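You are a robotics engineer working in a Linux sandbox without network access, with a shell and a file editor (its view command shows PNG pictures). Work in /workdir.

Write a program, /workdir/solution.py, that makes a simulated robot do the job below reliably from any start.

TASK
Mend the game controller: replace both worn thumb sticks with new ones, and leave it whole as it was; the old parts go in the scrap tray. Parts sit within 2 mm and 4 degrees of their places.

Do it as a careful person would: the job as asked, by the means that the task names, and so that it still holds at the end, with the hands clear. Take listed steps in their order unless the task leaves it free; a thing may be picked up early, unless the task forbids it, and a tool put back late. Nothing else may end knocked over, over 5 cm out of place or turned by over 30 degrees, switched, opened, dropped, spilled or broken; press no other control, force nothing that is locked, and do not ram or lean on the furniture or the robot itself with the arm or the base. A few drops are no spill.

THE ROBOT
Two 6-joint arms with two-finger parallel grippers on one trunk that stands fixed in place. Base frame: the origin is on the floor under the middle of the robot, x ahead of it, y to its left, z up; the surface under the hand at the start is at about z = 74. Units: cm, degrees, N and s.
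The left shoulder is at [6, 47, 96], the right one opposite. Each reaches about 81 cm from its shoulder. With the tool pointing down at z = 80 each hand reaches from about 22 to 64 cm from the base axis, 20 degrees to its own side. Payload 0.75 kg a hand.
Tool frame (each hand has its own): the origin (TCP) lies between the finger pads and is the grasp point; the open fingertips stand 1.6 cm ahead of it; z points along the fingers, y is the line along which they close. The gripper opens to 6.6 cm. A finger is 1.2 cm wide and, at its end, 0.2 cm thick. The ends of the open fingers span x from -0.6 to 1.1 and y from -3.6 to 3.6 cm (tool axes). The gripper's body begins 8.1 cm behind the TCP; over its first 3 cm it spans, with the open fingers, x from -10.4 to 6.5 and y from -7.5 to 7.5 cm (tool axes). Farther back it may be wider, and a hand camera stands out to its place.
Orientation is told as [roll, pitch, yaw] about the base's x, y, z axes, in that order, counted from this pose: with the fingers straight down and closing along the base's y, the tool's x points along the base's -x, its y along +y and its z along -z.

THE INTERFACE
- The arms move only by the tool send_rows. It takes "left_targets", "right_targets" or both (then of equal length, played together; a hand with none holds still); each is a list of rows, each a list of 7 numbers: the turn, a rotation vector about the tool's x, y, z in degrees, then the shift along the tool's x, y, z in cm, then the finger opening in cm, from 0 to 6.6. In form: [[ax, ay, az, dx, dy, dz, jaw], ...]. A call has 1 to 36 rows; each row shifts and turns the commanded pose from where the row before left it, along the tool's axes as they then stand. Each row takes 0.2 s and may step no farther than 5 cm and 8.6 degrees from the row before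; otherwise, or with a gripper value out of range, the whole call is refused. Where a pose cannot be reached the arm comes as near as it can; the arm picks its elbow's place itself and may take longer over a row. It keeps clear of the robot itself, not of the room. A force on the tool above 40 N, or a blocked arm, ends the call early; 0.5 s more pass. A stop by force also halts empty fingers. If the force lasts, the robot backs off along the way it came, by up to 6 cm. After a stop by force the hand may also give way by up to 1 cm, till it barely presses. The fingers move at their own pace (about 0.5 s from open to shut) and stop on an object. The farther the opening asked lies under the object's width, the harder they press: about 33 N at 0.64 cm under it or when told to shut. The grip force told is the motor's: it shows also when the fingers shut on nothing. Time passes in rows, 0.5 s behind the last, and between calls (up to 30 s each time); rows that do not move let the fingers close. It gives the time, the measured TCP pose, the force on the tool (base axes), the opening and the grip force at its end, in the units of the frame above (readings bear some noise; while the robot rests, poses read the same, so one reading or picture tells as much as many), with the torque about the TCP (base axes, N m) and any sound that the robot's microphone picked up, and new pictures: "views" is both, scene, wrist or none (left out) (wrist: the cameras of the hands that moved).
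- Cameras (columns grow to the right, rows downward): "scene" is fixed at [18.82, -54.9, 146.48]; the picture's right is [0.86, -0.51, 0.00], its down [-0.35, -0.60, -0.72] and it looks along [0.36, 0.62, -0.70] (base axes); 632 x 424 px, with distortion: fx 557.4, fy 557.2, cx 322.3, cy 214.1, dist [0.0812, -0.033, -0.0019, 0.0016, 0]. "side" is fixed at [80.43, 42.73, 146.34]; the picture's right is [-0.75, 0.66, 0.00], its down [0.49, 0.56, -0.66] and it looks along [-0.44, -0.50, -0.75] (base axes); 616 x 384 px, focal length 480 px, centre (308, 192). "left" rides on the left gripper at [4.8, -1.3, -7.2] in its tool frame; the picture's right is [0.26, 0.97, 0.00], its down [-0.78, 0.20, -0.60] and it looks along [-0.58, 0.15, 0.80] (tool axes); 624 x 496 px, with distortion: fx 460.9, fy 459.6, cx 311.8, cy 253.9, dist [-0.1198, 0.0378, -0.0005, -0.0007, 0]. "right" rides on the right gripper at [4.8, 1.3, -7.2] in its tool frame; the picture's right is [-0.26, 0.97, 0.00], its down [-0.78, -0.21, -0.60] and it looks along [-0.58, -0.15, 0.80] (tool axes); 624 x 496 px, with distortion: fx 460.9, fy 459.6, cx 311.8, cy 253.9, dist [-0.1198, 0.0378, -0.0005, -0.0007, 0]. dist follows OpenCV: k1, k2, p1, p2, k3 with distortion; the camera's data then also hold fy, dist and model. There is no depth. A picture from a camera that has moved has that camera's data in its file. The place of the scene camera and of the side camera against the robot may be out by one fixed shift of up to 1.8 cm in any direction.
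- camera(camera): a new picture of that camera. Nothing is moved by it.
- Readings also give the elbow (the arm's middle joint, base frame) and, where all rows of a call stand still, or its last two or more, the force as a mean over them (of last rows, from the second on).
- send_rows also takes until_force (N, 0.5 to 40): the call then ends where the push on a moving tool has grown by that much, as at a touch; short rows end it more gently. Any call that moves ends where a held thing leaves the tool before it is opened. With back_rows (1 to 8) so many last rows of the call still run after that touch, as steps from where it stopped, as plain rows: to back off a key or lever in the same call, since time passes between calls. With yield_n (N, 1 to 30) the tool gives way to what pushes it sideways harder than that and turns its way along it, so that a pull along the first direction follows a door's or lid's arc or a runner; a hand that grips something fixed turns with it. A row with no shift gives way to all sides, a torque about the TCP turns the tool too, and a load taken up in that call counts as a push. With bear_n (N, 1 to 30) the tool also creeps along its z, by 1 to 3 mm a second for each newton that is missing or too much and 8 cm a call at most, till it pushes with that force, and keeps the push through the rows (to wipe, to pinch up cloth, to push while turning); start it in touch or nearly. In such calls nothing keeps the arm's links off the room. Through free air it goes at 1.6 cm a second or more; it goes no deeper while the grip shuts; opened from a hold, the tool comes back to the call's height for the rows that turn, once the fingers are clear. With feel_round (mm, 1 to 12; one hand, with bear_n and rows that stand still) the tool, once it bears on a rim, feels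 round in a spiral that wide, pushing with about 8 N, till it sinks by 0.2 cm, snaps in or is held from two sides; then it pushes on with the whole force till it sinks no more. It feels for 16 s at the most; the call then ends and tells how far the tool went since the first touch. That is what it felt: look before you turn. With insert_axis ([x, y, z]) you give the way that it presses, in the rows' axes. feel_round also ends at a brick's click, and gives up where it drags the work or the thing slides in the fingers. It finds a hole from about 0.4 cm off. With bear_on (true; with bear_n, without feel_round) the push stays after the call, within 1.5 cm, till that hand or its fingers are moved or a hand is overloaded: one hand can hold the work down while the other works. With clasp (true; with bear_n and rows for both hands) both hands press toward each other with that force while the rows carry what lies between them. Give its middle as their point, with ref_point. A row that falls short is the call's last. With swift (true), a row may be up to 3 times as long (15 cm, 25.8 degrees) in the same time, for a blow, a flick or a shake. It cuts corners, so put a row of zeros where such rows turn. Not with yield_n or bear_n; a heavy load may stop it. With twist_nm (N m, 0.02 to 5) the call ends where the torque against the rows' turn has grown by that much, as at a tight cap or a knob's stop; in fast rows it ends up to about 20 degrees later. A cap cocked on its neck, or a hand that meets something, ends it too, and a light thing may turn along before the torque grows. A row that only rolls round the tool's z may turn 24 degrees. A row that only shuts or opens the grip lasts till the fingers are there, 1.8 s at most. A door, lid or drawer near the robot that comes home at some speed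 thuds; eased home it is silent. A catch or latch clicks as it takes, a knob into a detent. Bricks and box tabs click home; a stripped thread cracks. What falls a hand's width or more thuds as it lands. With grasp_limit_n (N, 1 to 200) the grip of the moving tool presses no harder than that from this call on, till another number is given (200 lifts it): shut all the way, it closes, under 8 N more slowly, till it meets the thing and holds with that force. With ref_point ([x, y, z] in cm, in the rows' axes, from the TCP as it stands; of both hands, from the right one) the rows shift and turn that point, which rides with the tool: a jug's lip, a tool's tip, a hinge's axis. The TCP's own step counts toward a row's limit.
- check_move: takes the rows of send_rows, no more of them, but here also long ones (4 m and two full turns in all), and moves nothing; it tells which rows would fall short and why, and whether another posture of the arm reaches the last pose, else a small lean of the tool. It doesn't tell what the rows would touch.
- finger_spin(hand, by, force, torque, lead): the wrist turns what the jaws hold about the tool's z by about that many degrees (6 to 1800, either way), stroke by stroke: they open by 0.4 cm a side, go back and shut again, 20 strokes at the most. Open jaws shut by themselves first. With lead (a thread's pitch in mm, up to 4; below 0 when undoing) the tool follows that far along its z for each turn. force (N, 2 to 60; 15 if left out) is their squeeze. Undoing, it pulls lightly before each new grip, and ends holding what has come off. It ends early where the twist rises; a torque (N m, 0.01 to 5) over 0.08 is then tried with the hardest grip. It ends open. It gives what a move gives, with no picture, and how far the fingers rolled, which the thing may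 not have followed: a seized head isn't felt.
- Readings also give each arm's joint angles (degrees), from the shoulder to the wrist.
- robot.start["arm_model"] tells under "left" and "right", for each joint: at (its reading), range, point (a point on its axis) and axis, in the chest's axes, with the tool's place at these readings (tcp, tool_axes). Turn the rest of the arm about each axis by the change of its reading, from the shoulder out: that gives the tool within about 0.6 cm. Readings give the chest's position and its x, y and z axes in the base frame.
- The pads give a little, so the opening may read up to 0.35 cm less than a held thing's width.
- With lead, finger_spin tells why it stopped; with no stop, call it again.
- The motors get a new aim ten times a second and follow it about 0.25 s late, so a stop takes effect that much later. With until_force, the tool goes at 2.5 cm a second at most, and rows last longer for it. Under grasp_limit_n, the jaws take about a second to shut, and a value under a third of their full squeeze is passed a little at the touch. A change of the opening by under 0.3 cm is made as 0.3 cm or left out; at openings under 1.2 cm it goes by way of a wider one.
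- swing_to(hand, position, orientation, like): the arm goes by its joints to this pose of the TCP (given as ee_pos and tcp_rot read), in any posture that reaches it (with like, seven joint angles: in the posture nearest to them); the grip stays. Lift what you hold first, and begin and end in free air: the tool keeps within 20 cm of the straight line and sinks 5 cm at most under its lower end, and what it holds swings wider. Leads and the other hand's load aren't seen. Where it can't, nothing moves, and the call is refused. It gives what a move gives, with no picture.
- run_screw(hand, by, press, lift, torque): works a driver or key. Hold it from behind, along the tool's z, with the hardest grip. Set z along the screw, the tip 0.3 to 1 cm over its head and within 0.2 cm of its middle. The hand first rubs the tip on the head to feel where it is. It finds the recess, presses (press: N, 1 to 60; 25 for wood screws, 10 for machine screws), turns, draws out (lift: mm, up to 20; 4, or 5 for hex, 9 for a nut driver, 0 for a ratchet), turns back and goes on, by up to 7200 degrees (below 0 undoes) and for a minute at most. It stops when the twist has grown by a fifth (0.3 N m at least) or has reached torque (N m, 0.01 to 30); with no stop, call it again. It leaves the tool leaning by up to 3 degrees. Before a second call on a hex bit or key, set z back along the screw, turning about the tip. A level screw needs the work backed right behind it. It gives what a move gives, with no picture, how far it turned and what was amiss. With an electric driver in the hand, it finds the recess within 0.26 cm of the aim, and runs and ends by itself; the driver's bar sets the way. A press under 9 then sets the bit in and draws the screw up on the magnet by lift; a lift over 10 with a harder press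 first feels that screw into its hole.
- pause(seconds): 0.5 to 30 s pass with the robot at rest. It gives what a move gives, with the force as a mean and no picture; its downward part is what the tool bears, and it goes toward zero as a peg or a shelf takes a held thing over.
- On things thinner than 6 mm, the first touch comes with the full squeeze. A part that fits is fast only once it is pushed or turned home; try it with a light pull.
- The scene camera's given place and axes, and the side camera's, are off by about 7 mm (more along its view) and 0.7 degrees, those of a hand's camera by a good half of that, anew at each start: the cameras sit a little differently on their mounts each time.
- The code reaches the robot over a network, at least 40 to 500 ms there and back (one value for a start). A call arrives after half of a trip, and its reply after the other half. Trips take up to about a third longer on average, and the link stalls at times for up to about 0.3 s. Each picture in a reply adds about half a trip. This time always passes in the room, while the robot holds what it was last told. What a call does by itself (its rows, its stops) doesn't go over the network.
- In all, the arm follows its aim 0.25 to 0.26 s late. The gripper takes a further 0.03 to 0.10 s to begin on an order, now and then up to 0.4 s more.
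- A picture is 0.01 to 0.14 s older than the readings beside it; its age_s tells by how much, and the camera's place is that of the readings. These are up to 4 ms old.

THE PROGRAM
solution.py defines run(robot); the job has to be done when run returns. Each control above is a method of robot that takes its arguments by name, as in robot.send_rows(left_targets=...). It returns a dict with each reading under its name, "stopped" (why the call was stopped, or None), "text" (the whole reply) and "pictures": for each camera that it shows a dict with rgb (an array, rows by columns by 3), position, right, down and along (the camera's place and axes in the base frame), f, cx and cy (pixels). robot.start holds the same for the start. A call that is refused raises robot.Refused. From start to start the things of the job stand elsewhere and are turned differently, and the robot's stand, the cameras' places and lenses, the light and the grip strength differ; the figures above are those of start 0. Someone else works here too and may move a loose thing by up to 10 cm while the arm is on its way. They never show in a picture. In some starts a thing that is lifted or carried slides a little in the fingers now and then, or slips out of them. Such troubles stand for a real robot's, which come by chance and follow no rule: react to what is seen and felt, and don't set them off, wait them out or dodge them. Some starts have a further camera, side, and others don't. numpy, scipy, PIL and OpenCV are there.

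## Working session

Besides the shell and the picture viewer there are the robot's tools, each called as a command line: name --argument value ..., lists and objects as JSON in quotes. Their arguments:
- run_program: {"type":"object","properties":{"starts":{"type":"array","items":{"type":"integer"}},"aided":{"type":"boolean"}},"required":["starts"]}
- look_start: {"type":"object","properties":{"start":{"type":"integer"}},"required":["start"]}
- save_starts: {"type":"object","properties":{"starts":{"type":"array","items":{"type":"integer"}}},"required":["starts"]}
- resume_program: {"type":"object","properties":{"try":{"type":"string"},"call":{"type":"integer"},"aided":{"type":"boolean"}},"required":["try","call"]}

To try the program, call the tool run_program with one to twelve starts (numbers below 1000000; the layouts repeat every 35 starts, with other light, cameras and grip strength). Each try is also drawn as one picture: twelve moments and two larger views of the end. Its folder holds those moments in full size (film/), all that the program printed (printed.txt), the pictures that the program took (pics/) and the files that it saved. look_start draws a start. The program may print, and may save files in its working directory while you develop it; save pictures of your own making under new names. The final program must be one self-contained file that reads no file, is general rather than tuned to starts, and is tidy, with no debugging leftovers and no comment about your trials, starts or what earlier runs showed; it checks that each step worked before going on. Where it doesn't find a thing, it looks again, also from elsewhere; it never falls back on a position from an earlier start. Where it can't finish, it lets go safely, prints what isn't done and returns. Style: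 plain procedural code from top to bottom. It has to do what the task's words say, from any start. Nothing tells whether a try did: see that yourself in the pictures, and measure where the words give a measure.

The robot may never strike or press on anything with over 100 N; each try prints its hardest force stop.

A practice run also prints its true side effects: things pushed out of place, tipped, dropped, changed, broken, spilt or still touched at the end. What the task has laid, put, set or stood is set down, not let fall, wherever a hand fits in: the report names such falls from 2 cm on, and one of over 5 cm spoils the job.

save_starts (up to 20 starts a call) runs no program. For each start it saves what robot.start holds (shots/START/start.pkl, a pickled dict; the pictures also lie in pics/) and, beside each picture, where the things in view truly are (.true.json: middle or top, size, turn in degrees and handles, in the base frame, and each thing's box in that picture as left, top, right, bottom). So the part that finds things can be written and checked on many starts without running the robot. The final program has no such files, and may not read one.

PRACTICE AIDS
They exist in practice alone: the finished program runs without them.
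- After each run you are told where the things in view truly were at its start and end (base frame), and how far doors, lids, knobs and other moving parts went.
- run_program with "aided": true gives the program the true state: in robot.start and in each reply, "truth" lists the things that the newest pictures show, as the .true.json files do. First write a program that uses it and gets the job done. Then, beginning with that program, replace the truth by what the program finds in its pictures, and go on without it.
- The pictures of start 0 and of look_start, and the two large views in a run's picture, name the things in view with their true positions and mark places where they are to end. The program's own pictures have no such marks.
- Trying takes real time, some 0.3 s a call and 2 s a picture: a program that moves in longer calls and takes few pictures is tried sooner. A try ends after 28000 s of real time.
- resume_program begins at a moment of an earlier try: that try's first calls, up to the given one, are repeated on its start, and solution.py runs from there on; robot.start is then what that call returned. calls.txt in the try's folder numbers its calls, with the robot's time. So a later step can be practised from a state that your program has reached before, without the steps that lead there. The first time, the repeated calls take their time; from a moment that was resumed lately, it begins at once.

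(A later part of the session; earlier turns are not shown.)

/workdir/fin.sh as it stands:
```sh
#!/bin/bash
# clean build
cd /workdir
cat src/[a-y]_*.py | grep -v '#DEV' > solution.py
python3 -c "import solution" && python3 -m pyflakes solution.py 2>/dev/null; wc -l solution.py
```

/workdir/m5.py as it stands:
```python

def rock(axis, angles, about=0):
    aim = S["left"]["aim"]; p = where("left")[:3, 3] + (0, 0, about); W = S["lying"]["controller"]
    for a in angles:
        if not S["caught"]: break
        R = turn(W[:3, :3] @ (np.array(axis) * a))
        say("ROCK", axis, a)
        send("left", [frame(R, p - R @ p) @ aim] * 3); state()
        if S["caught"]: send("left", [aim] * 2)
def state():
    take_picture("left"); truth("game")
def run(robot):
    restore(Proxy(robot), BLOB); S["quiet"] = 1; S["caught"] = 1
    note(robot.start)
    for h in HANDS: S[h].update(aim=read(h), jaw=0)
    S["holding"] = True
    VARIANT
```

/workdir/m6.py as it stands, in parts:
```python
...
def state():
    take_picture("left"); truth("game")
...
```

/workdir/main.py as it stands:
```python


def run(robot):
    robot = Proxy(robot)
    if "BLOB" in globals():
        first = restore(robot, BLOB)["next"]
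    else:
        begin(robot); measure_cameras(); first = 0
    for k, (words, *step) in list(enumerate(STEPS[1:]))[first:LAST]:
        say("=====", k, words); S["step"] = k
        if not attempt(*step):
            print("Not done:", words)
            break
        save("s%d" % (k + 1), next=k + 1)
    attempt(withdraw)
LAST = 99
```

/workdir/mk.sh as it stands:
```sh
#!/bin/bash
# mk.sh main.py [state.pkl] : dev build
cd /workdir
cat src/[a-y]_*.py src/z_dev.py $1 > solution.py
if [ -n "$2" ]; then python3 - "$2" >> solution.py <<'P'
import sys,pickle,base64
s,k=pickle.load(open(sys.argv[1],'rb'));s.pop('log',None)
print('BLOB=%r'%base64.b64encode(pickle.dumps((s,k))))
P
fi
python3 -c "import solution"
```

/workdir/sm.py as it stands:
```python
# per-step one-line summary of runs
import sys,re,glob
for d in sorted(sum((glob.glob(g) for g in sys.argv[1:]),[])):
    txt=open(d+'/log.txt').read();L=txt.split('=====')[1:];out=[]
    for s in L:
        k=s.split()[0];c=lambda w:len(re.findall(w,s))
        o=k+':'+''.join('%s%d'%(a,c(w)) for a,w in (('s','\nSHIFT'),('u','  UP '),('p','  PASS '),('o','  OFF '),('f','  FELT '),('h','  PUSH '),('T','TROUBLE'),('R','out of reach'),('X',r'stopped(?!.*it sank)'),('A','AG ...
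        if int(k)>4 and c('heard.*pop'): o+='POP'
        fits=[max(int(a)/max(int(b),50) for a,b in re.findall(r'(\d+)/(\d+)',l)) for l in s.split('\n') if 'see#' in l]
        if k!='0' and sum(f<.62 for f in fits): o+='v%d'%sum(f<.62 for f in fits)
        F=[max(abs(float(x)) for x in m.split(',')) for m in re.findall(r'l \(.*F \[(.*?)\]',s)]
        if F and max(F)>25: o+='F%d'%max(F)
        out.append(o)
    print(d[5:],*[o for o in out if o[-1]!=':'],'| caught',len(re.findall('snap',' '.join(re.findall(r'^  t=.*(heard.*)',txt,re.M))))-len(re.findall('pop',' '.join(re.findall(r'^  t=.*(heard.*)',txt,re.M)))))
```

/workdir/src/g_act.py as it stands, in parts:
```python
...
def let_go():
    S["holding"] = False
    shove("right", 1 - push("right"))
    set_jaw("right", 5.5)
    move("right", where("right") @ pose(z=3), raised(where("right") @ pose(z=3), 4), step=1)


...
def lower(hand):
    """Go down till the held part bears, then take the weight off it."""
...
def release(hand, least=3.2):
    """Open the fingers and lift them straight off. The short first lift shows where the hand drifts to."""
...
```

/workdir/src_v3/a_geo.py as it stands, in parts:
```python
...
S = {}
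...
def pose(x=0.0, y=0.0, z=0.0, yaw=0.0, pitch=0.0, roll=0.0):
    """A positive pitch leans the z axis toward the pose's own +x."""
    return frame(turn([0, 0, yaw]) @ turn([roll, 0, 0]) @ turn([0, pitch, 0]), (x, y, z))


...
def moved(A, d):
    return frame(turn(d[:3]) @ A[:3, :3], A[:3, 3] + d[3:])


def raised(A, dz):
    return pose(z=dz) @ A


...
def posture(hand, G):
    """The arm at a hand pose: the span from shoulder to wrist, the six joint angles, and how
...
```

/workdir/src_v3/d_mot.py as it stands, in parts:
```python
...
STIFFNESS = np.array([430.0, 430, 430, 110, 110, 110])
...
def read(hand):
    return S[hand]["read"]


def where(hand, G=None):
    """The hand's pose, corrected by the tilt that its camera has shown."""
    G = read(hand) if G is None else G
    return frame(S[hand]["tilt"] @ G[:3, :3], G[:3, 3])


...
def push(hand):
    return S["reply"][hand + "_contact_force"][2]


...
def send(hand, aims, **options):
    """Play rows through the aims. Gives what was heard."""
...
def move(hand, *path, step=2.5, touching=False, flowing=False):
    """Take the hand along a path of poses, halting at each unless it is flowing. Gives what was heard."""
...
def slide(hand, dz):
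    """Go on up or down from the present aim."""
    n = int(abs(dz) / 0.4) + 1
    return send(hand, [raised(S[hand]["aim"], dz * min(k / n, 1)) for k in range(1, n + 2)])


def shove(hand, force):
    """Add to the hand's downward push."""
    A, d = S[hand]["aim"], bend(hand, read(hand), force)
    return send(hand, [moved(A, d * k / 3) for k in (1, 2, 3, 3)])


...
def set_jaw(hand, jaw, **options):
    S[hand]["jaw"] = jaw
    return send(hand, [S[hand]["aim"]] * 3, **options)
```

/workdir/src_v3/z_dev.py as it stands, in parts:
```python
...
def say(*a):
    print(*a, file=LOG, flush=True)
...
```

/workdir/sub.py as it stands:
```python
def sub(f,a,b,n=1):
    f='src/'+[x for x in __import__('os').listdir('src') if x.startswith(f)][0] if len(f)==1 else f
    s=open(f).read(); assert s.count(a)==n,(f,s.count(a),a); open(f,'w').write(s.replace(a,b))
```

```bash
cd /workdir; grep -v "miss \[" runs/044_start129/log.txt | cut -c1-150 | sed 's/ jaw.*lag/ lag/'
```

```text
  t=2652.4 l (41.74 11.65 76.70 | -19.8 4.9 yaw 75.0) F [-1.5, 2.1, 6.2] lag [-0.16  0.21 -2.11]
  t=2653.9 l (41.72 11.68 76.70 | -19.8 5.0 yaw 75.2) F [2.7, -2.9, -3.6] lag [-0.14  0.18 -1.11]
  t=2655.3 r (34.77 5.84 75.27 | 9.6 -40.1 yaw -2.7) F [-0.3, 2.2, 8.5] lag [0.27 0.71 1.44]
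TEST 8
  t=2656.4 l (41.69 11.72 76.70 | -19.6 5.0 yaw 75.4) F [1.8, -2.1, -5.6] lag [-0.11  0.14 -0.87]
  t=2657.5 l (41.65 11.76 76.71 | -19.5 5.1 yaw 75.5) F [4.7, -3.4, -6.7] lag [-0.07  0.09 -0.63]
  t=2658.6 l (41.60 11.80 76.73 | -19.4 5.3 yaw 75.5) F [5.9, -5.0, -8.7] lag [-0.02  0.06 -0.4 ]
  t=2659.7 l (41.55 11.85 76.74 | -19.1 5.4 yaw 75.5) F [6.2, -5.4, -9.9] lag [ 0.03  0.   -0.15]
  t=2660.7 l (41.50 11.90 76.76 | -19.0 5.6 yaw 75.7) F [4.5, -5.5, -11.1] lag [ 0.09 -0.04  0.08]
  t=2661.8 l (41.38 12.00 76.82 | -18.7 5.8 yaw 75.8) F [5.3, -7.0, -13.9] lag [ 0.2  -0.14  0.26]
  t=2662.9 l (41.33 12.02 76.91 | -18.7 5.9 yaw 75.7) F [6.3, -6.5, -14.9] lag [ 0.25 -0.17  0.42]
  t=2663.9 l (41.26 12.03 77.13 | -18.5 6.1 yaw 75.6) F [6.3, -6.8, -15.2] lag [ 0.32 -0.17  0.45]
  t=2665.0 l (41.20 11.95 77.52 | -18.6 6.1 yaw 75.6) F [5.6, -6.5, -13.3] lag [ 0.38 -0.1   0.31]
   TRUTH game controller [38.3, 10.7, 75.8] -108.0 6 [73.9, 77.6]
  t=2667.6 l (41.78 11.50 77.30 | -20.1 4.8 yaw 75.3) F [-4.5, 2.9, 6.3] lag [-0.19  0.36 -2.22]
   TRUTH game controller [38.8, 10.2, 75.6] -109.0 4 [73.9, 77.3]
  t=2669.1 l (41.78 11.50 77.29 | -20.1 4.8 yaw 75.4) F [-2.9, 2.0, 0.5] lag [-0.2   0.36 -1.71]
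  t=2670.6 r (34.84 5.80 75.20 | 9.5 -40.1 yaw -2.9) F [-0.8, 0.2, 26.6] lag [-0.79 -1.07 -2.63]
TEST 28
   TRUTH game controller [38.8, 10.2, 75.6] -109.0 4 [73.8, 77.3]
  t=2672.2 l (41.77 11.58 77.03 | -19.9 4.8 yaw 75.4) F [-2.6, 2.2, 3.4] lag [-0.18  0.27 -1.94]
   TRUTH game controller [38.8, 10.2, 75.4] -109.0 3 [73.9, 76.9]
  t=2673.7 l (41.77 11.59 77.00 | -19.9 4.8 yaw 75.4) F [-0.8, -0.3, -2.5] lag [-0.18  0.26 -1.41]
  t=2675.2 r (34.83 5.81 75.10 | 9.5 -40.0 yaw -2.8) F [1.0, 7.2, 15.6] lag [-0.23 -0.05 -0.2 ]
TEST 16
  t=2676.3 l (41.72 11.63 77.00 | -19.9 4.9 yaw 75.5) F [-0.8, -1.0, -5.4] lag [-0.14  0.23 -1.16]
  t=2677.4 l (41.72 11.64 77.01 | -19.7 5.0 yaw 75.5) F [0.2, -1.4, -6.1] lag [-0.14  0.22 -0.92]
  t=2678.5 l (41.68 11.67 77.01 | -19.6 5.1 yaw 75.7) F [1.7, -3.9, -7.7] lag [-0.1   0.19 -0.68]
  t=2679.6 l (41.66 11.71 77.03 | -19.5 5.1 yaw 75.8) F [4.1, -5.8, -8.8] lag [-0.08  0.14 -0.45]
  t=2680.7 l (41.62 11.73 77.05 | -19.5 5.3 yaw 75.8) F [5.1, -5.5, -10.1] lag [-0.03  0.12 -0.22]
  t=2681.8 l (41.50 11.77 77.18 | -19.2 5.5 yaw 75.9) F [4.7, -5.9, -11.5] lag [ 0.08  0.09 -0.09]
  t=2682.8 l (41.47 11.75 77.29 | -19.1 5.5 yaw 75.9) F [4.7, -7.3, -12.0] lag [0.11 0.1  0.05]
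   TRUTH game controller [38.6, 10.4, 75.6] -108.0 4 [73.9, 77.3]
  t=2685.3 l (41.65 11.55 77.26 | -19.8 5.0 yaw 75.0) F [-3.9, 3.1, 8.6] lag [-0.07  0.31 -2.17]
   TRUTH game controller [38.7, 10.2, 75.6] -109.0 4 [73.9, 77.3]
  t=2687.0 l (41.66 11.54 77.25 | -19.8 5.0 yaw 75.0) F [-2.4, 1.0, 3.6] lag [-0.08  0.32 -1.66]
  t=2688.3 r (34.77 5.69 74.99 | 5.7 -38.7 yaw -1.1) F [0.7, -1.8, 14.2] lag [-0.16  0.05 -0.09]
TEST holder rolled -1
  t=2689.4 l (41.68 11.54 77.16 | -19.8 5.0 yaw 75.1) F [-1.2, -0.4, -1.2] lag [-0.1   0.32 -1.32]
  t=2690.4 l (41.66 11.56 77.16 | -19.8 5.0 yaw 75.2) F [-0.6, -0.4, -2.9] lag [-0.08  0.3  -1.07]
  t=2691.5 l (41.64 11.57 77.17 | -19.7 5.1 yaw 75.3) F [-1.0, -0.2, -5.0] lag [-0.06  0.29 -0.83]
  t=2692.6 l (41.60 11.57 77.18 | -19.6 5.2 yaw 75.5) F [-0.8, -1.5, -6.1] lag [-0.01  0.29 -0.6 ]
  t=2693.7 l (41.56 11.59 77.20 | -19.5 5.3 yaw 75.6) F [2.9, -3.2, -6.6] lag [ 0.02  0.26 -0.37]
  t=2694.7 l (41.53 11.62 77.22 | -19.4 5.3 yaw 75.7) F [4.3, -5.8, -10.1] lag [ 0.05  0.24 -0.14]
   TRUTH game controller [38.6, 10.2, 75.5] -108.0 4 [73.9, 77.2]
  t=2697.1 l (41.63 11.45 77.12 | -19.9 5.0 yaw 75.2) F [-2.6, 1.7, 5.8] lag [-0.05  0.41 -2.03]
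   TRUTH game controller [38.7, 10.1, 75.4] -109.0 3 [73.9, 77.0]
  t=2698.6 l (41.64 11.44 77.11 | -20.0 5.0 yaw 75.2) F [1.2, -0.4, 1.5] lag [-0.06  0.41 -1.52]
  t=2699.9 r (34.75 5.53 75.03 | 8.5 -40.0 yaw -2.3) F [1.0, 6.5, 17.1] lag [-0.14  0.23 -0.14]
  t=2701.2 r (34.77 5.58 75.19 | 12.7 -41.8 yaw -4.2) F [-1.6, 3.4, 18.7] lag [-0.16  0.18 -0.28]
TEST holder rolled 1
  t=2702.3 l (41.57 11.39 77.15 | -20.0 5.1 yaw 75.6) F [-1.3, -2.0, -0.2] lag [ 0.01  0.47 -1.32]
  t=2703.5 l (41.56 11.40 77.16 | -19.9 5.2 yaw 75.6) F [0.1, -2.4, -2.1] lag [ 0.03  0.45 -1.07]
  t=2704.6 l (41.54 11.42 77.17 | -19.8 5.2 yaw 75.8) F [2.4, -4.7, -5.8] lag [ 0.04  0.44 -0.83]
  t=2705.7 l (41.53 11.46 77.18 | -19.8 5.3 yaw 75.8) F [3.8, -5.0, -8.0] lag [ 0.06  0.4  -0.59]
  t=2706.8 l (41.48 11.51 77.20 | -19.5 5.5 yaw 76.0) F [2.5, -4.3, -9.4] lag [ 0.1   0.34 -0.37]
  t=2707.9 l (41.44 11.65 77.72 | -19.4 5.7 yaw 75.6) F [2.5, -1.9, -3.8] lag [ 0.14  0.21 -0.64] heard: pop
   TRUTH game controller [38.6, 10.1, 75.5] -107.0 4 [73.9, 77.1]
  t=2709.4 r (34.75 5.62 75.10 | 9.3 -40.1 yaw -2.9) F [-2.1, -3.2, 16.2] lag [-0.14  0.13 -0.2 ]
```

```bash
cd /workdir && cat > v.txt <<'E'
    slide("left", -0.8)
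    for k in range(9):
        if S["caught"]: shove("left", -1.5)
    state()
E
sed -e '/    VARIANT/{r v.txt' -e 'd}' m5.py > m6.py; ./mk.sh m6.py runs/037_start129/s4.pkl
```

```text
(no output)
```

resume_program --try "037_start129" --call 964 --aided true

```text
start 129: the program ran to its end; ended at 2666 s after 11 calls; force stops 0; side effects: gc body is still touched; gc worn0 is still touched; picture: runs/045_start129/film.png
truly, at the start (base frame, cm): game controller middle [38.7, 10.4, 75.1], turned -127.0 degrees; new thumb stick middle [50.8, 0.0, 75.3], turned -79.0 degrees; new thumb stick middle [51.9, 27.4, 75.3], turned -31.0 degrees; stick retainer middle [40.3, 9.2, 75.7], turned -127.0 degrees; controller faceplate middle [40.6, 9.0, 76.1], turned -127.0 degrees; worn thumb stick middle [41.7, 11.0, 76.6], turned -127.0 degrees; worn thumb stick middle [39.0, 7.3, 76.6], turned -127.0 degrees; scrap top [38.7, -10.4, 74.4], turned 154.0 degrees; phone back shell middle [46.0, 41.0, 75.5], turned -90.0 degrees; flat battery middle [36.8, 41.0, 75.4], turned -90.0 degrees; large parts rest middle [36.8, 41.0, 74.9], turned -90.0 degrees; scrap tray middle [38.7, -10.4, 75.4], turned 154.0 degrees; phone frame middle [27.6, 41.0, 75.4], turned -90.0 degrees; controller leaflet middle [68.4, -5.7, 87.3], turned -78.0 degrees; phone leaflet middle [64.7, 61.5, 87.3], turned -90.0 degrees
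truly, at the end (base frame, cm): game controller middle [38.8, 10.3, 75.4], turned -110.0 degrees; new thumb stick middle [51.0, 10.4, 75.3], turned 177.0 degrees; new thumb stick middle [51.9, 27.4, 75.3], turned -31.0 degrees; stick retainer middle [36.5, 23.8, 74.4], turned 166.0 degrees; controller faceplate middle [50.3, 20.6, 74.6], turned 170.0 degrees; worn thumb stick middle [41.5, 11.7, 77.0], turned -110.0 degrees; worn thumb stick middle [49.8, 3.9, 75.1], turned -103.0 degrees; scrap top [38.7, -10.4, 74.4], turned 154.0 degrees; scrap tray middle [38.7, -10.4, 75.4], turned 154.0 degrees; phone back shell middle [46.0, 41.0, 75.5], turned -90.0 degrees; large parts rest middle [36.8, 41.0, 74.9], turned -90.0 degrees; flat battery middle [36.8, 41.0, 75.4], turned -90.0 degrees; controller leaflet middle [68.4, -5.7, 87.3], turned -78.0 degrees; phone frame middle [27.6, 41.0, 75.4], turned -90.0 degrees
```

```bash
cd /workdir; grep -v "miss \[" runs/045_start129/log.txt | cut -c1-150 | sed 's/ jaw.*lag/ lag/'
```

```text
  t=2651.8 l (41.59 11.84 76.79 | -19.0 5.4 yaw 75.6) F [3.7, -3.9, -4.6] lag [-0.01  0.02 -0.8 ]
  t=2653.3 l (41.60 11.83 76.80 | -19.0 5.4 yaw 75.6) F [-0.3, -1.7, -6.6] lag [ 0.07 -0.06 -0.61]
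  t=2654.7 l (41.60 11.83 76.81 | -19.0 5.4 yaw 75.6) F [-0.2, -0.6, -8.1] lag [ 0.17 -0.15 -0.42]
  t=2656.2 l (41.61 11.80 76.82 | -19.0 5.3 yaw 75.5) F [1.5, -2.7, -8.4] lag [ 0.25 -0.22 -0.24]
  t=2657.8 l (41.62 11.80 76.84 | -19.0 5.3 yaw 75.5) F [-2.0, -0.1, -8.9] lag [ 0.33 -0.31 -0.06]
  t=2659.3 l (41.64 11.71 76.88 | -19.4 5.3 yaw 75.3) F [2.8, -2.6, -9.0] lag [ 0.41 -0.3   0.1 ]
  t=2660.7 l (41.64 11.71 76.90 | -19.4 5.3 yaw 75.3) F [-0.3, -1.0, -10.1] lag [ 0.5  -0.39  0.28]
  t=2662.2 l (41.74 11.66 76.98 | -19.4 5.1 yaw 75.3) F [4.6, -2.9, -11.1] lag [ 0.5  -0.43  0.4 ]
  t=2663.7 l (41.74 11.66 77.01 | -19.4 5.1 yaw 75.2) F [0.3, 0.2, -11.2] lag [ 0.6  -0.52  0.57]
  t=2665.3 l (41.75 11.64 77.03 | -19.4 5.0 yaw 75.2) F [0.5, -0.5, -12.2] lag [ 0.68 -0.59  0.75]
   TRUTH game controller [38.8, 10.3, 75.4] -110.0 3 [73.9, 76.9]
```

```bash
cd /workdir && cat > v.txt <<'E'
    slide("left", -0.6); W = S["lying"]["controller"]; A = S["left"]["aim"]; tw = posture("left", read("left"))[2]
    for d in ((-1, 0), (0, 1), (0, -1), (1, 0)):
        for F in (5, 10):
            if S["caught"]:
                f = W[:3, :2] @ d * F; say("SIDE", d, F)
                D = tw @ (np.degrees(f @ tw[3:]) / STIFFNESS)
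                send("left", [moved(A, D)] * 3); state()
        if S["caught"]: send("left", [A] * 3)
E
sed -e '/    VARIANT/{r v.txt' -e 'd}' m5.py > m6.py; ./mk.sh m6.py runs/037_start129/s4.pkl
```

```text
(no output)
```

resume_program --try "037_start129" --call 964 --aided true

```text
start 129: the program ran to its end; ended at 2669 s after 21 calls; force stops 0; side effects: gc body is still touched; gc worn0 is still touched; picture: runs/046_start129/film.png
truly, at the start (base frame, cm): game controller middle [38.7, 10.4, 75.1], turned -127.0 degrees; new thumb stick middle [50.8, 0.0, 75.3], turned -79.0 degrees; new thumb stick middle [51.9, 27.4, 75.3], turned -31.0 degrees; stick retainer middle [40.3, 9.2, 75.7], turned -127.0 degrees; controller faceplate middle [40.6, 9.0, 76.1], turned -127.0 degrees; worn thumb stick middle [41.7, 11.0, 76.6], turned -127.0 degrees; worn thumb stick middle [39.0, 7.3, 76.6], turned -127.0 degrees; scrap top [38.7, -10.4, 74.4], turned 154.0 degrees; phone back shell middle [46.0, 41.0, 75.5], turned -90.0 degrees; flat battery middle [36.8, 41.0, 75.4], turned -90.0 degrees; large parts rest middle [36.8, 41.0, 74.9], turned -90.0 degrees; scrap tray middle [38.7, -10.4, 75.4], turned 154.0 degrees; phone frame middle [27.6, 41.0, 75.4], turned -90.0 degrees; controller leaflet middle [68.4, -5.7, 87.3], turned -78.0 degrees; phone leaflet middle [64.7, 61.5, 87.3], turned -90.0 degrees
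truly, at the end (base frame, cm): game controller middle [38.5, 10.5, 75.2], turned -109.0 degrees; new thumb stick middle [51.0, 10.4, 75.3], turned 177.0 degrees; new thumb stick middle [51.9, 27.4, 75.3], turned -31.0 degrees; stick retainer middle [36.5, 23.8, 74.4], turned 166.0 degrees; controller faceplate middle [50.3, 20.6, 74.6], turned 170.0 degrees; worn thumb stick middle [41.2, 11.9, 76.8], turned -109.0 degrees; worn thumb stick middle [49.8, 3.9, 75.1], turned -103.0 degrees; scrap top [38.7, -10.4, 74.4], turned 154.0 degrees; scrap tray middle [38.7, -10.4, 75.4], turned 154.0 degrees; phone back shell middle [46.0, 41.0, 75.5], turned -90.0 degrees; large parts rest middle [36.8, 41.0, 74.9], turned -90.0 degrees; flat battery middle [36.8, 41.0, 75.4], turned -90.0 degrees; phone frame middle [27.6, 41.0, 75.4], turned -90.0 degrees; controller leaflet middle [68.4, -5.7, 87.3], turned -78.0 degrees
```

```bash
cd /workdir; grep -v "miss \[" runs/046_start129/log.txt | cut -c1-150 | sed 's/ jaw.*lag/ lag/'
```

```text
  t=2651.6 l (41.59 11.84 76.79 | -19.0 5.4 yaw 75.7) F [3.9, -4.7, -5.9] lag [-0.01  0.02 -0.6 ]
SIDE (-1, 0) 5
  t=2652.9 l (41.59 11.85 76.79 | -19.0 5.4 yaw 75.6) F [4.2, -7.8, -6.8] lag [ 0.2   0.57 -0.82]
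   TRUTH game controller [38.7, 10.4, 75.2] -109.0 1 [73.9, 76.5]
SIDE (-1, 0) 10
  t=2654.5 l (41.58 11.88 76.77 | -18.9 5.4 yaw 75.5) F [3.2, -8.5, -5.7] lag [ 0.43  1.1  -1.03]
   TRUTH game controller [38.7, 10.4, 75.2] -109.0 1 [73.9, 76.5]
  t=2656.0 l (41.58 11.87 76.78 | -18.9 5.3 yaw 75.4) F [4.0, -4.6, -6.8] lag [-0.   -0.01 -0.6 ]
SIDE (0, 1) 5
  t=2657.3 l (41.61 11.83 76.80 | -19.1 5.2 yaw 75.4) F [1.7, -2.4, -5.8] lag [ 0.79 -0.1  -0.24]
   TRUTH game controller [38.7, 10.4, 75.2] -109.0 1 [73.9, 76.5]
SIDE (0, 1) 10
  t=2658.8 l (41.87 11.66 76.85 | -19.4 4.4 yaw 75.3) F [-0.9, -2.4, -7.3] lag [ 1.36 -0.05  0.09]
   TRUTH game controller [38.9, 10.2, 75.2] -109.0 2 [73.9, 76.5]
  t=2660.4 l (41.68 11.78 76.86 | -19.3 5.0 yaw 75.5) F [3.9, -4.9, -8.5] lag [-0.1   0.08 -0.67]
SIDE (0, -1) 5
  t=2661.6 l (41.61 11.82 76.84 | -19.2 5.3 yaw 75.4) F [7.5, -6.7, -7.0] lag [-0.85  0.16 -1.03]
   TRUTH game controller [38.7, 10.4, 75.2] -109.0 2 [73.9, 76.6]
SIDE (0, -1) 10
  t=2663.2 l (41.35 12.00 76.78 | -19.1 6.0 yaw 75.9) F [9.6, -7.3, -6.2] lag [-1.41  0.11 -1.34]
   TRUTH game controller [38.5, 10.6, 75.2] -108.0 1 [73.9, 76.4]
  t=2664.8 l (41.37 11.98 76.79 | -19.0 5.7 yaw 75.7) F [3.5, -3.2, -4.3] lag [ 0.21 -0.13 -0.6 ]
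SIDE (1, 0) 5
  t=2666.0 l (41.40 11.96 76.79 | -19.0 5.6 yaw 75.6) F [2.5, -0.2, -5.8] lag [-0.03 -0.66 -0.38]
   TRUTH game controller [38.5, 10.5, 75.2] -108.0 1 [73.9, 76.5]
SIDE (1, 0) 10
  t=2667.6 l (41.43 11.90 76.84 | -19.3 5.6 yaw 75.5) F [0.4, 3.6, -6.5] lag [-0.27 -1.17 -0.22]
   TRUTH game controller [38.5, 10.5, 75.2] -109.0 2 [73.9, 76.6]
  t=2669.1 l (41.45 11.89 76.86 | -19.1 5.4 yaw 75.5) F [2.3, -2.8, -5.7] lag [ 0.13 -0.04 -0.67]
```

```bash
cd /workdir && cat > v.txt <<'E'
    W = S["lying"]["controller"]
    for k in range(10):
        if S["caught"]:
            A = S["left"]["aim"]
            send("left", [moved(A, np.r_[0, 0, 0, W[:3, :3] @ (-0.5 * (k < 4), 0, 0.1 if k < 4 else 0.25)])] * 2); state()
E
sed -e '/    VARIANT/{r v.txt' -e 'd}' m5.py > m6.py; ./mk.sh m6.py runs/037_start129/s4.pkl
```

```text
(no output)
```

resume_program --try "037_start129" --call 964 --aided true

```text
start 129: the program ran to its end; ended at 2664 s after 20 calls; force stops 0; side effects: gc body is still touched; gc worn0 is still touched; picture: runs/047_start129/film.png
truly, at the start (base frame, cm): game controller middle [38.7, 10.4, 75.1], turned -127.0 degrees; new thumb stick middle [50.8, 0.0, 75.3], turned -79.0 degrees; new thumb stick middle [51.9, 27.4, 75.3], turned -31.0 degrees; stick retainer middle [40.3, 9.2, 75.7], turned -127.0 degrees; controller faceplate middle [40.6, 9.0, 76.1], turned -127.0 degrees; worn thumb stick middle [41.7, 11.0, 76.6], turned -127.0 degrees; worn thumb stick middle [39.0, 7.3, 76.6], turned -127.0 degrees; scrap top [38.7, -10.4, 74.4], turned 154.0 degrees; phone back shell middle [46.0, 41.0, 75.5], turned -90.0 degrees; flat battery middle [36.8, 41.0, 75.4], turned -90.0 degrees;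 large parts rest middle [36.8, 41.0, 74.9], turned -90.0 degrees; scrap tray middle [38.7, -10.4, 75.4], turned 154.0 degrees; phone frame middle [27.6, 41.0, 75.4], turned -90.0 degrees; controller leaflet middle [68.4, -5.7, 87.3], turned -78.0 degrees; phone leaflet middle [64.7, 61.5, 87.3], turned -90.0 degrees
truly, at the end (base frame, cm): game controller middle [37.7, 11.1, 76.4], turned -105.0 degrees; new thumb stick middle [51.0, 10.4, 75.3], turned 177.0 degrees; new thumb stick middle [51.9, 27.4, 75.3], turned -31.0 degrees; stick retainer middle [36.5, 23.8, 74.4], turned 166.0 degrees; controller faceplate middle [50.3, 20.6, 74.6], turned 170.0 degrees; worn thumb stick middle [40.2, 12.5, 78.3], turned -105.0 degrees; worn thumb stick middle [49.8, 3.9, 75.1], turned -103.0 degrees; scrap top [38.7, -10.4, 74.4], turned 154.0 degrees; scrap tray middle [38.7, -10.4, 75.4], turned 154.0 degrees; flat battery middle [36.8, 41.0, 75.4], turned -90.0 degrees; large parts rest middle [36.8, 41.0, 74.9], turned -90.0 degrees; phone back shell middle [46.0, 41.0, 75.5], turned -90.0 degrees; phone frame middle [27.6, 41.0, 75.4], turned -90.0 degrees; controller leaflet middle [68.4, -5.7, 87.3], turned -78.0 degrees
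```

```bash
cd /workdir; grep -v "miss \[" runs/047_start129/log.txt | cut -c1-150 | sed 's/ jaw.*lag/ lag/'
```

```text
  t=2651.4 l (41.45 11.95 76.85 | -19.0 5.6 yaw 75.7) F [9.2, -10.6, -13.0] lag [0.26 0.4  0.04]
   TRUTH game controller [38.5, 10.5, 75.2] -109.0 2 [73.9, 76.5]
  t=2652.8 l (41.27 12.11 76.91 | -19.0 5.9 yaw 75.3) F [7.4, -11.7, -14.0] lag [0.55 0.72 0.08]
   TRUTH game controller [38.4, 10.7, 75.3] -108.0 2 [73.9, 76.7]
  t=2654.1 l (41.12 12.22 76.97 | -19.1 6.0 yaw 75.1) F [8.0, -12.5, -14.9] lag [0.82 1.09 0.12]
   TRUTH game controller [38.2, 10.8, 75.3] -108.0 2 [73.9, 76.7]
  t=2655.4 l (40.95 12.42 77.05 | -19.1 6.2 yaw 74.7) F [7.0, -13.7, -14.0] lag [1.11 1.38 0.13]
   TRUTH game controller [38.1, 11.0, 75.4] -108.0 3 [73.9, 76.9]
  t=2656.8 l (40.85 12.42 77.42 | -19.2 6.5 yaw 74.5) F [6.0, -12.7, -13.8] lag [1.22 1.38 0.01]
   TRUTH game controller [38.0, 11.0, 75.7] -107.0 5 [73.9, 77.5]
  t=2658.2 l (40.76 12.43 77.62 | -19.2 6.6 yaw 74.4) F [4.3, -12.7, -14.5] lag [1.3  1.37 0.06]
   TRUTH game controller [37.9, 11.0, 75.8] -107.0 7 [73.9, 77.8]
  t=2659.6 l (40.72 12.45 77.75 | -19.2 6.7 yaw 74.3) F [5.5, -12.7, -15.4] lag [1.34 1.34 0.18]
   TRUTH game controller [37.9, 11.1, 75.9] -107.0 7 [73.8, 78.0]
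  t=2660.9 l (40.58 12.47 78.04 | -19.2 7.0 yaw 74.1) F [2.8, -10.6, -13.7] lag [1.48 1.32 0.15]
   TRUTH game controller [37.8, 11.1, 76.1] -106.0 9 [73.8, 78.5]
  t=2662.3 l (40.53 12.49 78.21 | -19.2 7.2 yaw 74.1) F [3.5, -12.3, -13.9] lag [1.53 1.31 0.23]
   TRUTH game controller [37.8, 11.1, 76.2] -105.0 10 [73.8, 78.7]
  t=2663.6 l (40.45 12.50 78.39 | -19.0 7.2 yaw 74.1) F [6.2, -13.5, -15.1] lag [1.62 1.3  0.29]
   TRUTH game controller [37.7, 11.1, 76.4] -105.0 11 [73.8, 79.0]
```

```bash
cd /workdir && python3 - <<'E'
from sub import sub
sub('h', '''    so that the controller begins to rise with it."""''', '''    so that the controller rises with it: at once the first time, later with each new try."""''')
sub('h', '''        if S["caught"] == len(S["fitted"]) and rise > 0.3 and push("left") < -8:
            break
        if S["caught"] < caught or rise > 1.0:
''', '''        bound = S["caught"] == len(S["fitted"]) and push("left") < -6.5
        if bound and rise > min(0.3 + 0.3 * S["tries"], 1.3):
            break
        if S["caught"] < caught or rise > 1.0 and not bound:
''')
sub('h', '''            lower(hand)
            release(hand)
        elif name:''', '''            lower(hand)
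            release(hand)
            let_go()
        elif name:''')
sub('h', '''    for tries in range(7):
        try:
''', '''    for tries in range(7):
        S["tries"] = tries
        try:
''')
sub('g', '''def let_go():
    S["holding"] = False
    shove("right", 1 - push("right"))
    set_jaw("right", 5.5)
    move("right", where("right") @ pose(z=3), raised(where("right") @ pose(z=3), 4), step=1)
''', '''def let_go():
    """The right hand leaves the handle, if it holds it."""
    if S["holding"]:
        S["holding"] = False
        shove("right", 1 - push("right"))
        set_jaw("right", 5.5)
        move("right", where("right") @ pose(z=3), raised(where("right") @ pose(z=3), 4), step=1)
''')
sub('g', '''    if hand == "right" and S["holding"]:
        let_go()''', '''    if hand == "right":
        let_go()''')
sub('g', '''    if S["holding"]:
        let_go()
''', '''    let_go()
''')
sub('h', '''    if S["holding"]:
        let_go()
''', '''    let_go()
''', 3)
E
./mk.sh main.py
```

```text
(no output)
```

run_program --starts '[130,131,132,133,134,135]' --aided true

```text
start 130: the program ran to its end; ended at 810 s after 499 calls; force stops 0; side effects: none; picture: runs/048_start130/film.png
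truly, at the start (base frame, cm): game controller middle [47.1, 9.8, 75.1], turned -72.0 degrees; new thumb stick middle [69.9, 30.5, 75.3], turned -59.0 degrees; new thumb stick middle [59.4, 6.9, 75.3], turned 117.0 degrees; stick retainer middle [49.1, 10.4, 75.7], turned -72.0 degrees; controller faceplate middle [49.4, 10.5, 76.1], turned -72.0 degrees; worn thumb stick middle [48.4, 12.6, 76.6], turned -72.0 degrees; worn thumb stick middle [49.8, 8.2, 76.6], turned -72.0 degrees; scrap top [58.8, -17.0, 74.4], turned -90.0 degrees; phone frame middle [42.6, 46.0, 75.4], turned -90.0 degrees; flat battery middle [51.8, 46.0, 75.4], turned -90.0 degrees; large parts rest middle [51.8, 46.0, 74.9], turned -90.0 degrees; phone back shell middle [61.0, 46.0, 75.5], turned -90.0 degrees; scrap tray middle [58.8, -17.0, 75.4], turned -90.0 degrees
truly, at the end (base frame, cm): game controller middle [48.3, 9.8, 75.1], turned -70.0 degrees; new thumb stick middle [49.4, 12.7, 76.6], turned 111.0 degrees; new thumb stick middle [51.0, 8.4, 76.6], turned 111.0 degrees; stick retainer middle [50.2, 10.5, 75.7], turned -69.0 degrees; controller faceplate middle [50.5, 10.6, 76.1], turned -69.0 degrees; worn thumb stick middle [60.3, -19.1, 75.7], turned -89.0 degrees; worn thumb stick middle [56.8, -14.3, 75.7], turned -90.0 degrees; cloth tray middle [51.8, -40.0, 75.1], turned -90.0 degrees; large parts rest middle [51.8, 46.0, 74.9], turned -90.0 degrees; scrap tray middle [58.8, -17.0, 75.4], turned -90.0 degrees
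Trouble: the retainer was not gripped.

start 131: the program ran to its end; ended at 545 s after 178 calls; force stops 0; side effects: none; picture: runs/048_start131/film.png
truly, at the start (base frame, cm): game controller middle [37.5, 17.9, 75.1], turned -132.0 degrees; new thumb stick middle [35.1, 34.5, 75.3], turned -160.0 degrees; new thumb stick middle [40.2, 4.3, 75.3], turned 171.0 degrees; controller faceplate middle [39.2, 16.3, 76.1], turned -132.0 degrees; worn thumb stick middle [40.6, 18.2, 76.6], turned -132.0 degrees; worn thumb stick middle [37.5, 14.8, 76.6], turned -132.0 degrees; scrap top [43.8, -7.0, 74.4], turned -90.0 degrees; scrap tray middle [43.8, -7.0, 75.4], turned -90.0 degrees; flat battery middle [36.8, 56.0, 75.4], turned -90.0 degrees; phone frame middle [27.6, 56.0, 75.4], turned -90.0 degrees; large parts rest middle [36.8, 56.0, 74.9], turned -90.0 degrees; phone back shell middle [46.0, 56.0, 75.5], turned -90.0 degrees; cloth tray middle [36.8, -30.0, 75.1], turned -90.0 degrees; controller leaflet middle [66.9, 22.2, 87.3], turned -91.0 degrees
truly, at the end (base frame, cm): game controller middle [38.4, 14.1, 75.1], turned -104.0 degrees; new thumb stick middle [35.1, 34.5, 75.3], turned -160.0 degrees; new thumb stick middle [48.8, 8.5, 75.3], turned -132.0 degrees; stick retainer middle [40.4, 13.5, 75.7], turned -104.0 degrees; controller faceplate middle [45.5, 26.8, 74.6], turned 166.0 degrees; worn thumb stick middle [41.0, 15.8, 76.6], turned -104.0 degrees; worn thumb stick middle [39.8, 11.3, 76.6], turned -104.0 degrees; scrap top [43.8, -7.0, 74.4], turned -90.0 degrees; cloth tray middle [36.8, -30.0, 75.1], turned -90.0 degrees; flat battery middle [36.8, 56.0, 75.4], turned -90.0 degrees; phone frame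 middle [27.6, 56.0, 75.4], turned -90.0 degrees; large parts rest middle [36.8, 56.0, 74.9], turned -90.0 degrees; phone back shell middle [46.0, 56.0, 75.5], turned -90.0 degrees; controller leaflet middle [66.9, 22.2, 87.3], turned -91.0 degrees; scrap tray middle [43.8, -7.0, 75.4], turned -90.0 degrees
Trouble: the plate slipped out of the fingers.
Trouble: the controller is not where it was.
Trouble: the controller is not where it was.
Trouble: the controller is not where it was.
Trouble: the controller is not where it was.
Trouble: the controller is not where it was.
Trouble: the controller is not where it was.
Trouble: the controller is not where it was.
Not done: take the retainer off

start 132: the program ran to its end; ended at 566 s after 367 calls; force stops 0; side effects: none; picture: runs/048_start132/film.png
truly, at the start (base frame, cm): game controller middle [37.3, 3.4, 75.1], turned -105.0 degrees; new thumb stick middle [49.0, 12.5, 75.3], turned -29.0 degrees; new thumb stick middle [43.9, 22.3, 75.3], turned -103.0 degrees; stick retainer middle [39.3, 2.9, 75.7], turned -105.0 degrees; controller faceplate middle [39.6, 2.8, 76.1], turned -105.0 degrees; worn thumb stick middle [39.9, 5.1, 76.6], turned -105.0 degrees; worn thumb stick middle [38.7, 0.7, 76.6], turned -105.0 degrees; scrap top [48.8, -17.0, 74.4], turned -90.0 degrees; scrap tray middle [48.8, -17.0, 75.4], turned -90.0 degrees; cloth tray middle [41.8, -40.0, 75.1], turned -90.0 degrees; controller leaflet middle [72.8, -1.1, 87.3], turned -80.0 degrees
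truly, at the end (base frame, cm): game controller middle [38.8, 2.8, 75.1], turned -98.0 degrees; new thumb stick middle [40.6, 0.2, 76.6], turned -98.0 degrees; new thumb stick middle [41.2, 4.7, 76.6], turned -98.0 degrees; controller faceplate middle [41.2, 2.4, 76.1], turned -98.0 degrees; worn thumb stick middle [51.2, -14.7, 75.7], turned 179.0 degrees; worn thumb stick middle [46.0, -18.7, 75.7], turned -90.0 degrees; scrap top [48.8, -17.0, 74.4], turned -90.0 degrees; phone frame middle [32.6, 46.0, 75.4], turned -90.0 degrees; cloth tray middle [41.8, -40.0, 75.1], turned -90.0 degrees; flat battery middle [41.8, 46.0, 75.4], turned -90.0 degrees; large parts rest middle [41.8, 46.0, 74.9], turned -90.0 degrees; phone back shell middle [51.0, 46.0, 75.5], turned -90.0 degrees; scrap tray middle [48.8, -17.0, 75.4], turned -90.0 degrees

start 133: the program ran to its end; ended at 672 s after 403 calls; force stops 0; side effects: none; picture: runs/048_start133/film.png
truly, at the start (base frame, cm): game controller middle [30.7, 5.1, 75.1], turned -76.0 degrees; new thumb stick middle [45.7, 13.6, 75.3], turned 143.0 degrees; new thumb stick middle [39.3, 26.2, 75.3], turned -128.0 degrees; stick retainer middle [32.8, 5.6, 75.7], turned -76.0 degrees; controller faceplate middle [33.1, 5.7, 76.1], turned -76.0 degrees; worn thumb stick middle [32.2, 7.8, 76.6], turned -76.0 degrees; worn thumb stick middle [33.4, 3.4, 76.6], turned -76.0 degrees; scrap top [43.8, -17.0, 74.4], turned -90.0 degrees; scrap tray middle [43.8, -17.0, 75.4], turned -90.0 degrees; controller leaflet middle [67.7, 0.8, 87.3], turned -85.0 degrees; cloth tray middle [36.8, -40.0, 75.1], turned -90.0 degrees; phone frame middle [27.6, 46.0, 75.4], turned -90.0 degrees;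 flat battery middle [36.8, 46.0, 75.4], turned -90.0 degrees; large parts rest middle [36.8, 46.0, 74.9], turned -90.0 degrees; phone back shell middle [46.0, 46.0, 75.5], turned -90.0 degrees
truly, at the end (base frame, cm): game controller middle [31.9, 5.3, 75.1], turned -74.0 degrees; new thumb stick middle [34.5, 3.7, 76.6], turned 106.0 degrees; new thumb stick middle [33.3, 8.1, 76.6], turned -74.0 degrees; stick retainer middle [33.9, 5.9, 75.7], turned -74.0 degrees; controller faceplate middle [34.2, 6.0, 76.1], turned -74.0 degrees; worn thumb stick middle [41.5, -18.8, 75.7], turned 44.0 degrees; worn thumb stick middle [46.3, -14.2, 75.7], turned -180.0 degrees; scrap top [43.8, -17.0, 74.4], turned -90.0 degrees; cloth tray middle [36.8, -40.0, 75.1], turned -90.0 degrees; flat battery middle [36.8, 46.0, 75.4], turned -90.0 degrees; phone frame middle [27.6, 46.0, 75.4], turned -90.0 degrees; large parts rest middle [36.8, 46.0, 74.9], turned -90.0 degrees; phone back shell middle [46.0, 46.0, 75.5], turned -90.0 degrees; scrap tray middle [43.8, -17.0, 75.4], turned -90.0 degrees

start 134: the program ran to its end; ended at 935 s after 482 calls; force stops 0; side effects: none; picture: runs/048_start134/film.png
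truly, at the start (base frame, cm): game controller middle [39.1, -7.5, 75.1], turned -99.0 degrees; new thumb stick middle [53.2, -4.2, 75.3], turned -176.0 degrees; new thumb stick middle [52.0, 18.1, 75.3], turned 10.0 degrees; stick retainer middle [41.2, -7.8, 75.7], turned -99.0 degrees; controller faceplate middle [41.5, -7.8, 76.1], turned -99.0 degrees; worn thumb stick middle [41.5, -5.5, 76.6], turned -99.0 degrees; worn thumb stick middle [40.8, -10.1, 76.6], turned -99.0 degrees; scrap top [48.8, -27.0, 74.4], turned -90.0 degrees; scrap tray middle [48.8, -27.0, 75.4], turned -90.0 degrees; phone frame middle [32.6, 36.0, 75.4], turned -90.0 degrees; flat battery middle [41.8, 36.0, 75.4], turned -90.0 degrees; large parts rest middle [41.8, 36.0, 74.9], turned -90.0 degrees; controller leaflet middle [73.0, 2.3, 87.3], turned -87.0 degrees; phone back shell middle [51.0, 36.0, 75.5], turned -90.0 degrees; cloth tray middle [41.8, -50.0, 75.1], turned -90.0 degrees
truly, at the end (base frame, cm): game controller middle [39.2, -7.4, 75.1], turned -97.0 degrees; new thumb stick middle [41.1, -10.0, 76.6], turned -97.0 degrees; new thumb stick middle [41.6, -5.4, 76.6], turned 83.0 degrees; stick retainer middle [41.3, -7.7, 75.7], turned -97.0 degrees; controller faceplate middle [41.6, -7.7, 76.1], turned -97.0 degrees; worn thumb stick middle [51.1, -24.4, 75.7], turned -90.0 degrees; worn thumb stick middle [46.6, -28.8, 75.7], turned -135.0 degrees; scrap top [48.8, -27.0, 74.4], turned -90.0 degrees; phone frame middle [32.6, 36.0, 75.4], turned -90.0 degrees; flat battery middle [41.8, 36.0, 75.4], turned -90.0 degrees; large parts rest middle [41.8, 36.0, 74.9], turned -90.0 degrees; phone back shell middle [51.0, 36.0, 75.5], turned -90.0 degrees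; cloth tray middle [41.8, -50.0, 75.1], turned -90.0 degrees; scrap tray middle [48.8, -27.0, 75.4], turned -90.0 degrees; phone leaflet middle [69.7, 56.5, 87.3], turned -90.0 degrees

start 135: the program ran to its end; ended at 699 s after 408 calls; force stops 0; side effects: none; picture: runs/048_start135/film.png
truly, at the start (base frame, cm): game controller middle [33.5, -4.3, 75.1], turned -77.0 degrees; new thumb stick middle [45.8, 13.6, 75.3], turned -120.0 degrees; new thumb stick middle [45.9, 3.8, 75.3], turned -176.0 degrees; stick retainer middle [35.6, -3.8, 75.7], turned -77.0 degrees; controller faceplate middle [35.9, -3.7, 76.1], turned -77.0 degrees; worn thumb stick middle [35.1, -1.6, 76.6], turned -77.0 degrees; worn thumb stick middle [36.1, -6.0, 76.6], turned -77.0 degrees; scrap top [48.8, -22.0, 74.4], turned -90.0 degrees; scrap tray middle [48.8, -22.0, 75.4], turned -90.0 degrees; cloth tray middle [41.8, -45.0, 75.1], turned -90.0 degrees; controller leaflet middle [73.1, -8.5, 87.3], turned -78.0 degrees
truly, at the end (base frame, cm): game controller middle [34.1, -5.0, 75.1], turned -77.0 degrees; new thumb stick middle [35.6, -2.3, 76.6], turned -77.0 degrees; new thumb stick middle [36.7, -6.8, 76.6], turned -77.0 degrees; stick retainer middle [36.2, -4.6, 75.7], turned -77.0 degrees; controller faceplate middle [36.4, -4.5, 76.1], turned -77.0 degrees; worn thumb stick middle [50.8, -21.3, 75.7], turned -90.0 degrees; worn thumb stick middle [47.5, -24.6, 75.7], turned 178.0 degrees; scrap top [48.9, -21.9, 74.4], turned -90.0 degrees; phone frame middle [32.6, 41.0, 75.4], turned -90.0 degrees; flat battery middle [41.8, 41.0, 75.4], turned -90.0 degrees; large parts rest middle [41.8, 41.0, 74.9], turned -90.0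 degrees; cloth tray middle [41.8, -45.0, 75.1], turned -90.0 degrees; scrap tray middle [48.9, -21.9, 75.4], turned -90.0 degrees
```

```bash
cd /workdir; python3 sm.py 'runs/048*'
```

```text
048_start130 1:s3u4p1v2 2:u2p1T1 3:v3 4:v3 5:o5f1 6:o7f1h2 7:o7f1 8:o6f1h4 9:s1 10:s1 11:s1 | caught 0
048_start131 1:s3u2p1T1X1v1 2:T7v28 | caught -1
048_start132 1:s1u3p1v9 2:u3p1 3:v2 4:v2 5:o5f1h3 6:o3f1v1 7:o4f1 8:o7f1h4 10:s1 | caught 0
048_start133 1:s1u4p1v6 2:u2p1 3:v3 4:v3 5:o6f1v1 6:o7f1 7:o3f1v4 8:o5f1 10:s1 11:s1 | caught 0
048_start134 1:s3u4p1v6 2:u5p1 3:v3 4:v2 5:o4f1h1v1 6:o7f1v1 7:o6f1v4 8:o7f1 9:s1 10:s1 11:s1 | caught 0
048_start135 1:s2u4p1v10 2:u2p1 3:v3 4:v3 5:o4f1h2v1 6:o6f1 7:o7f1v4 8:o2f1h2 9:v1 11:s1 | caught 0
```

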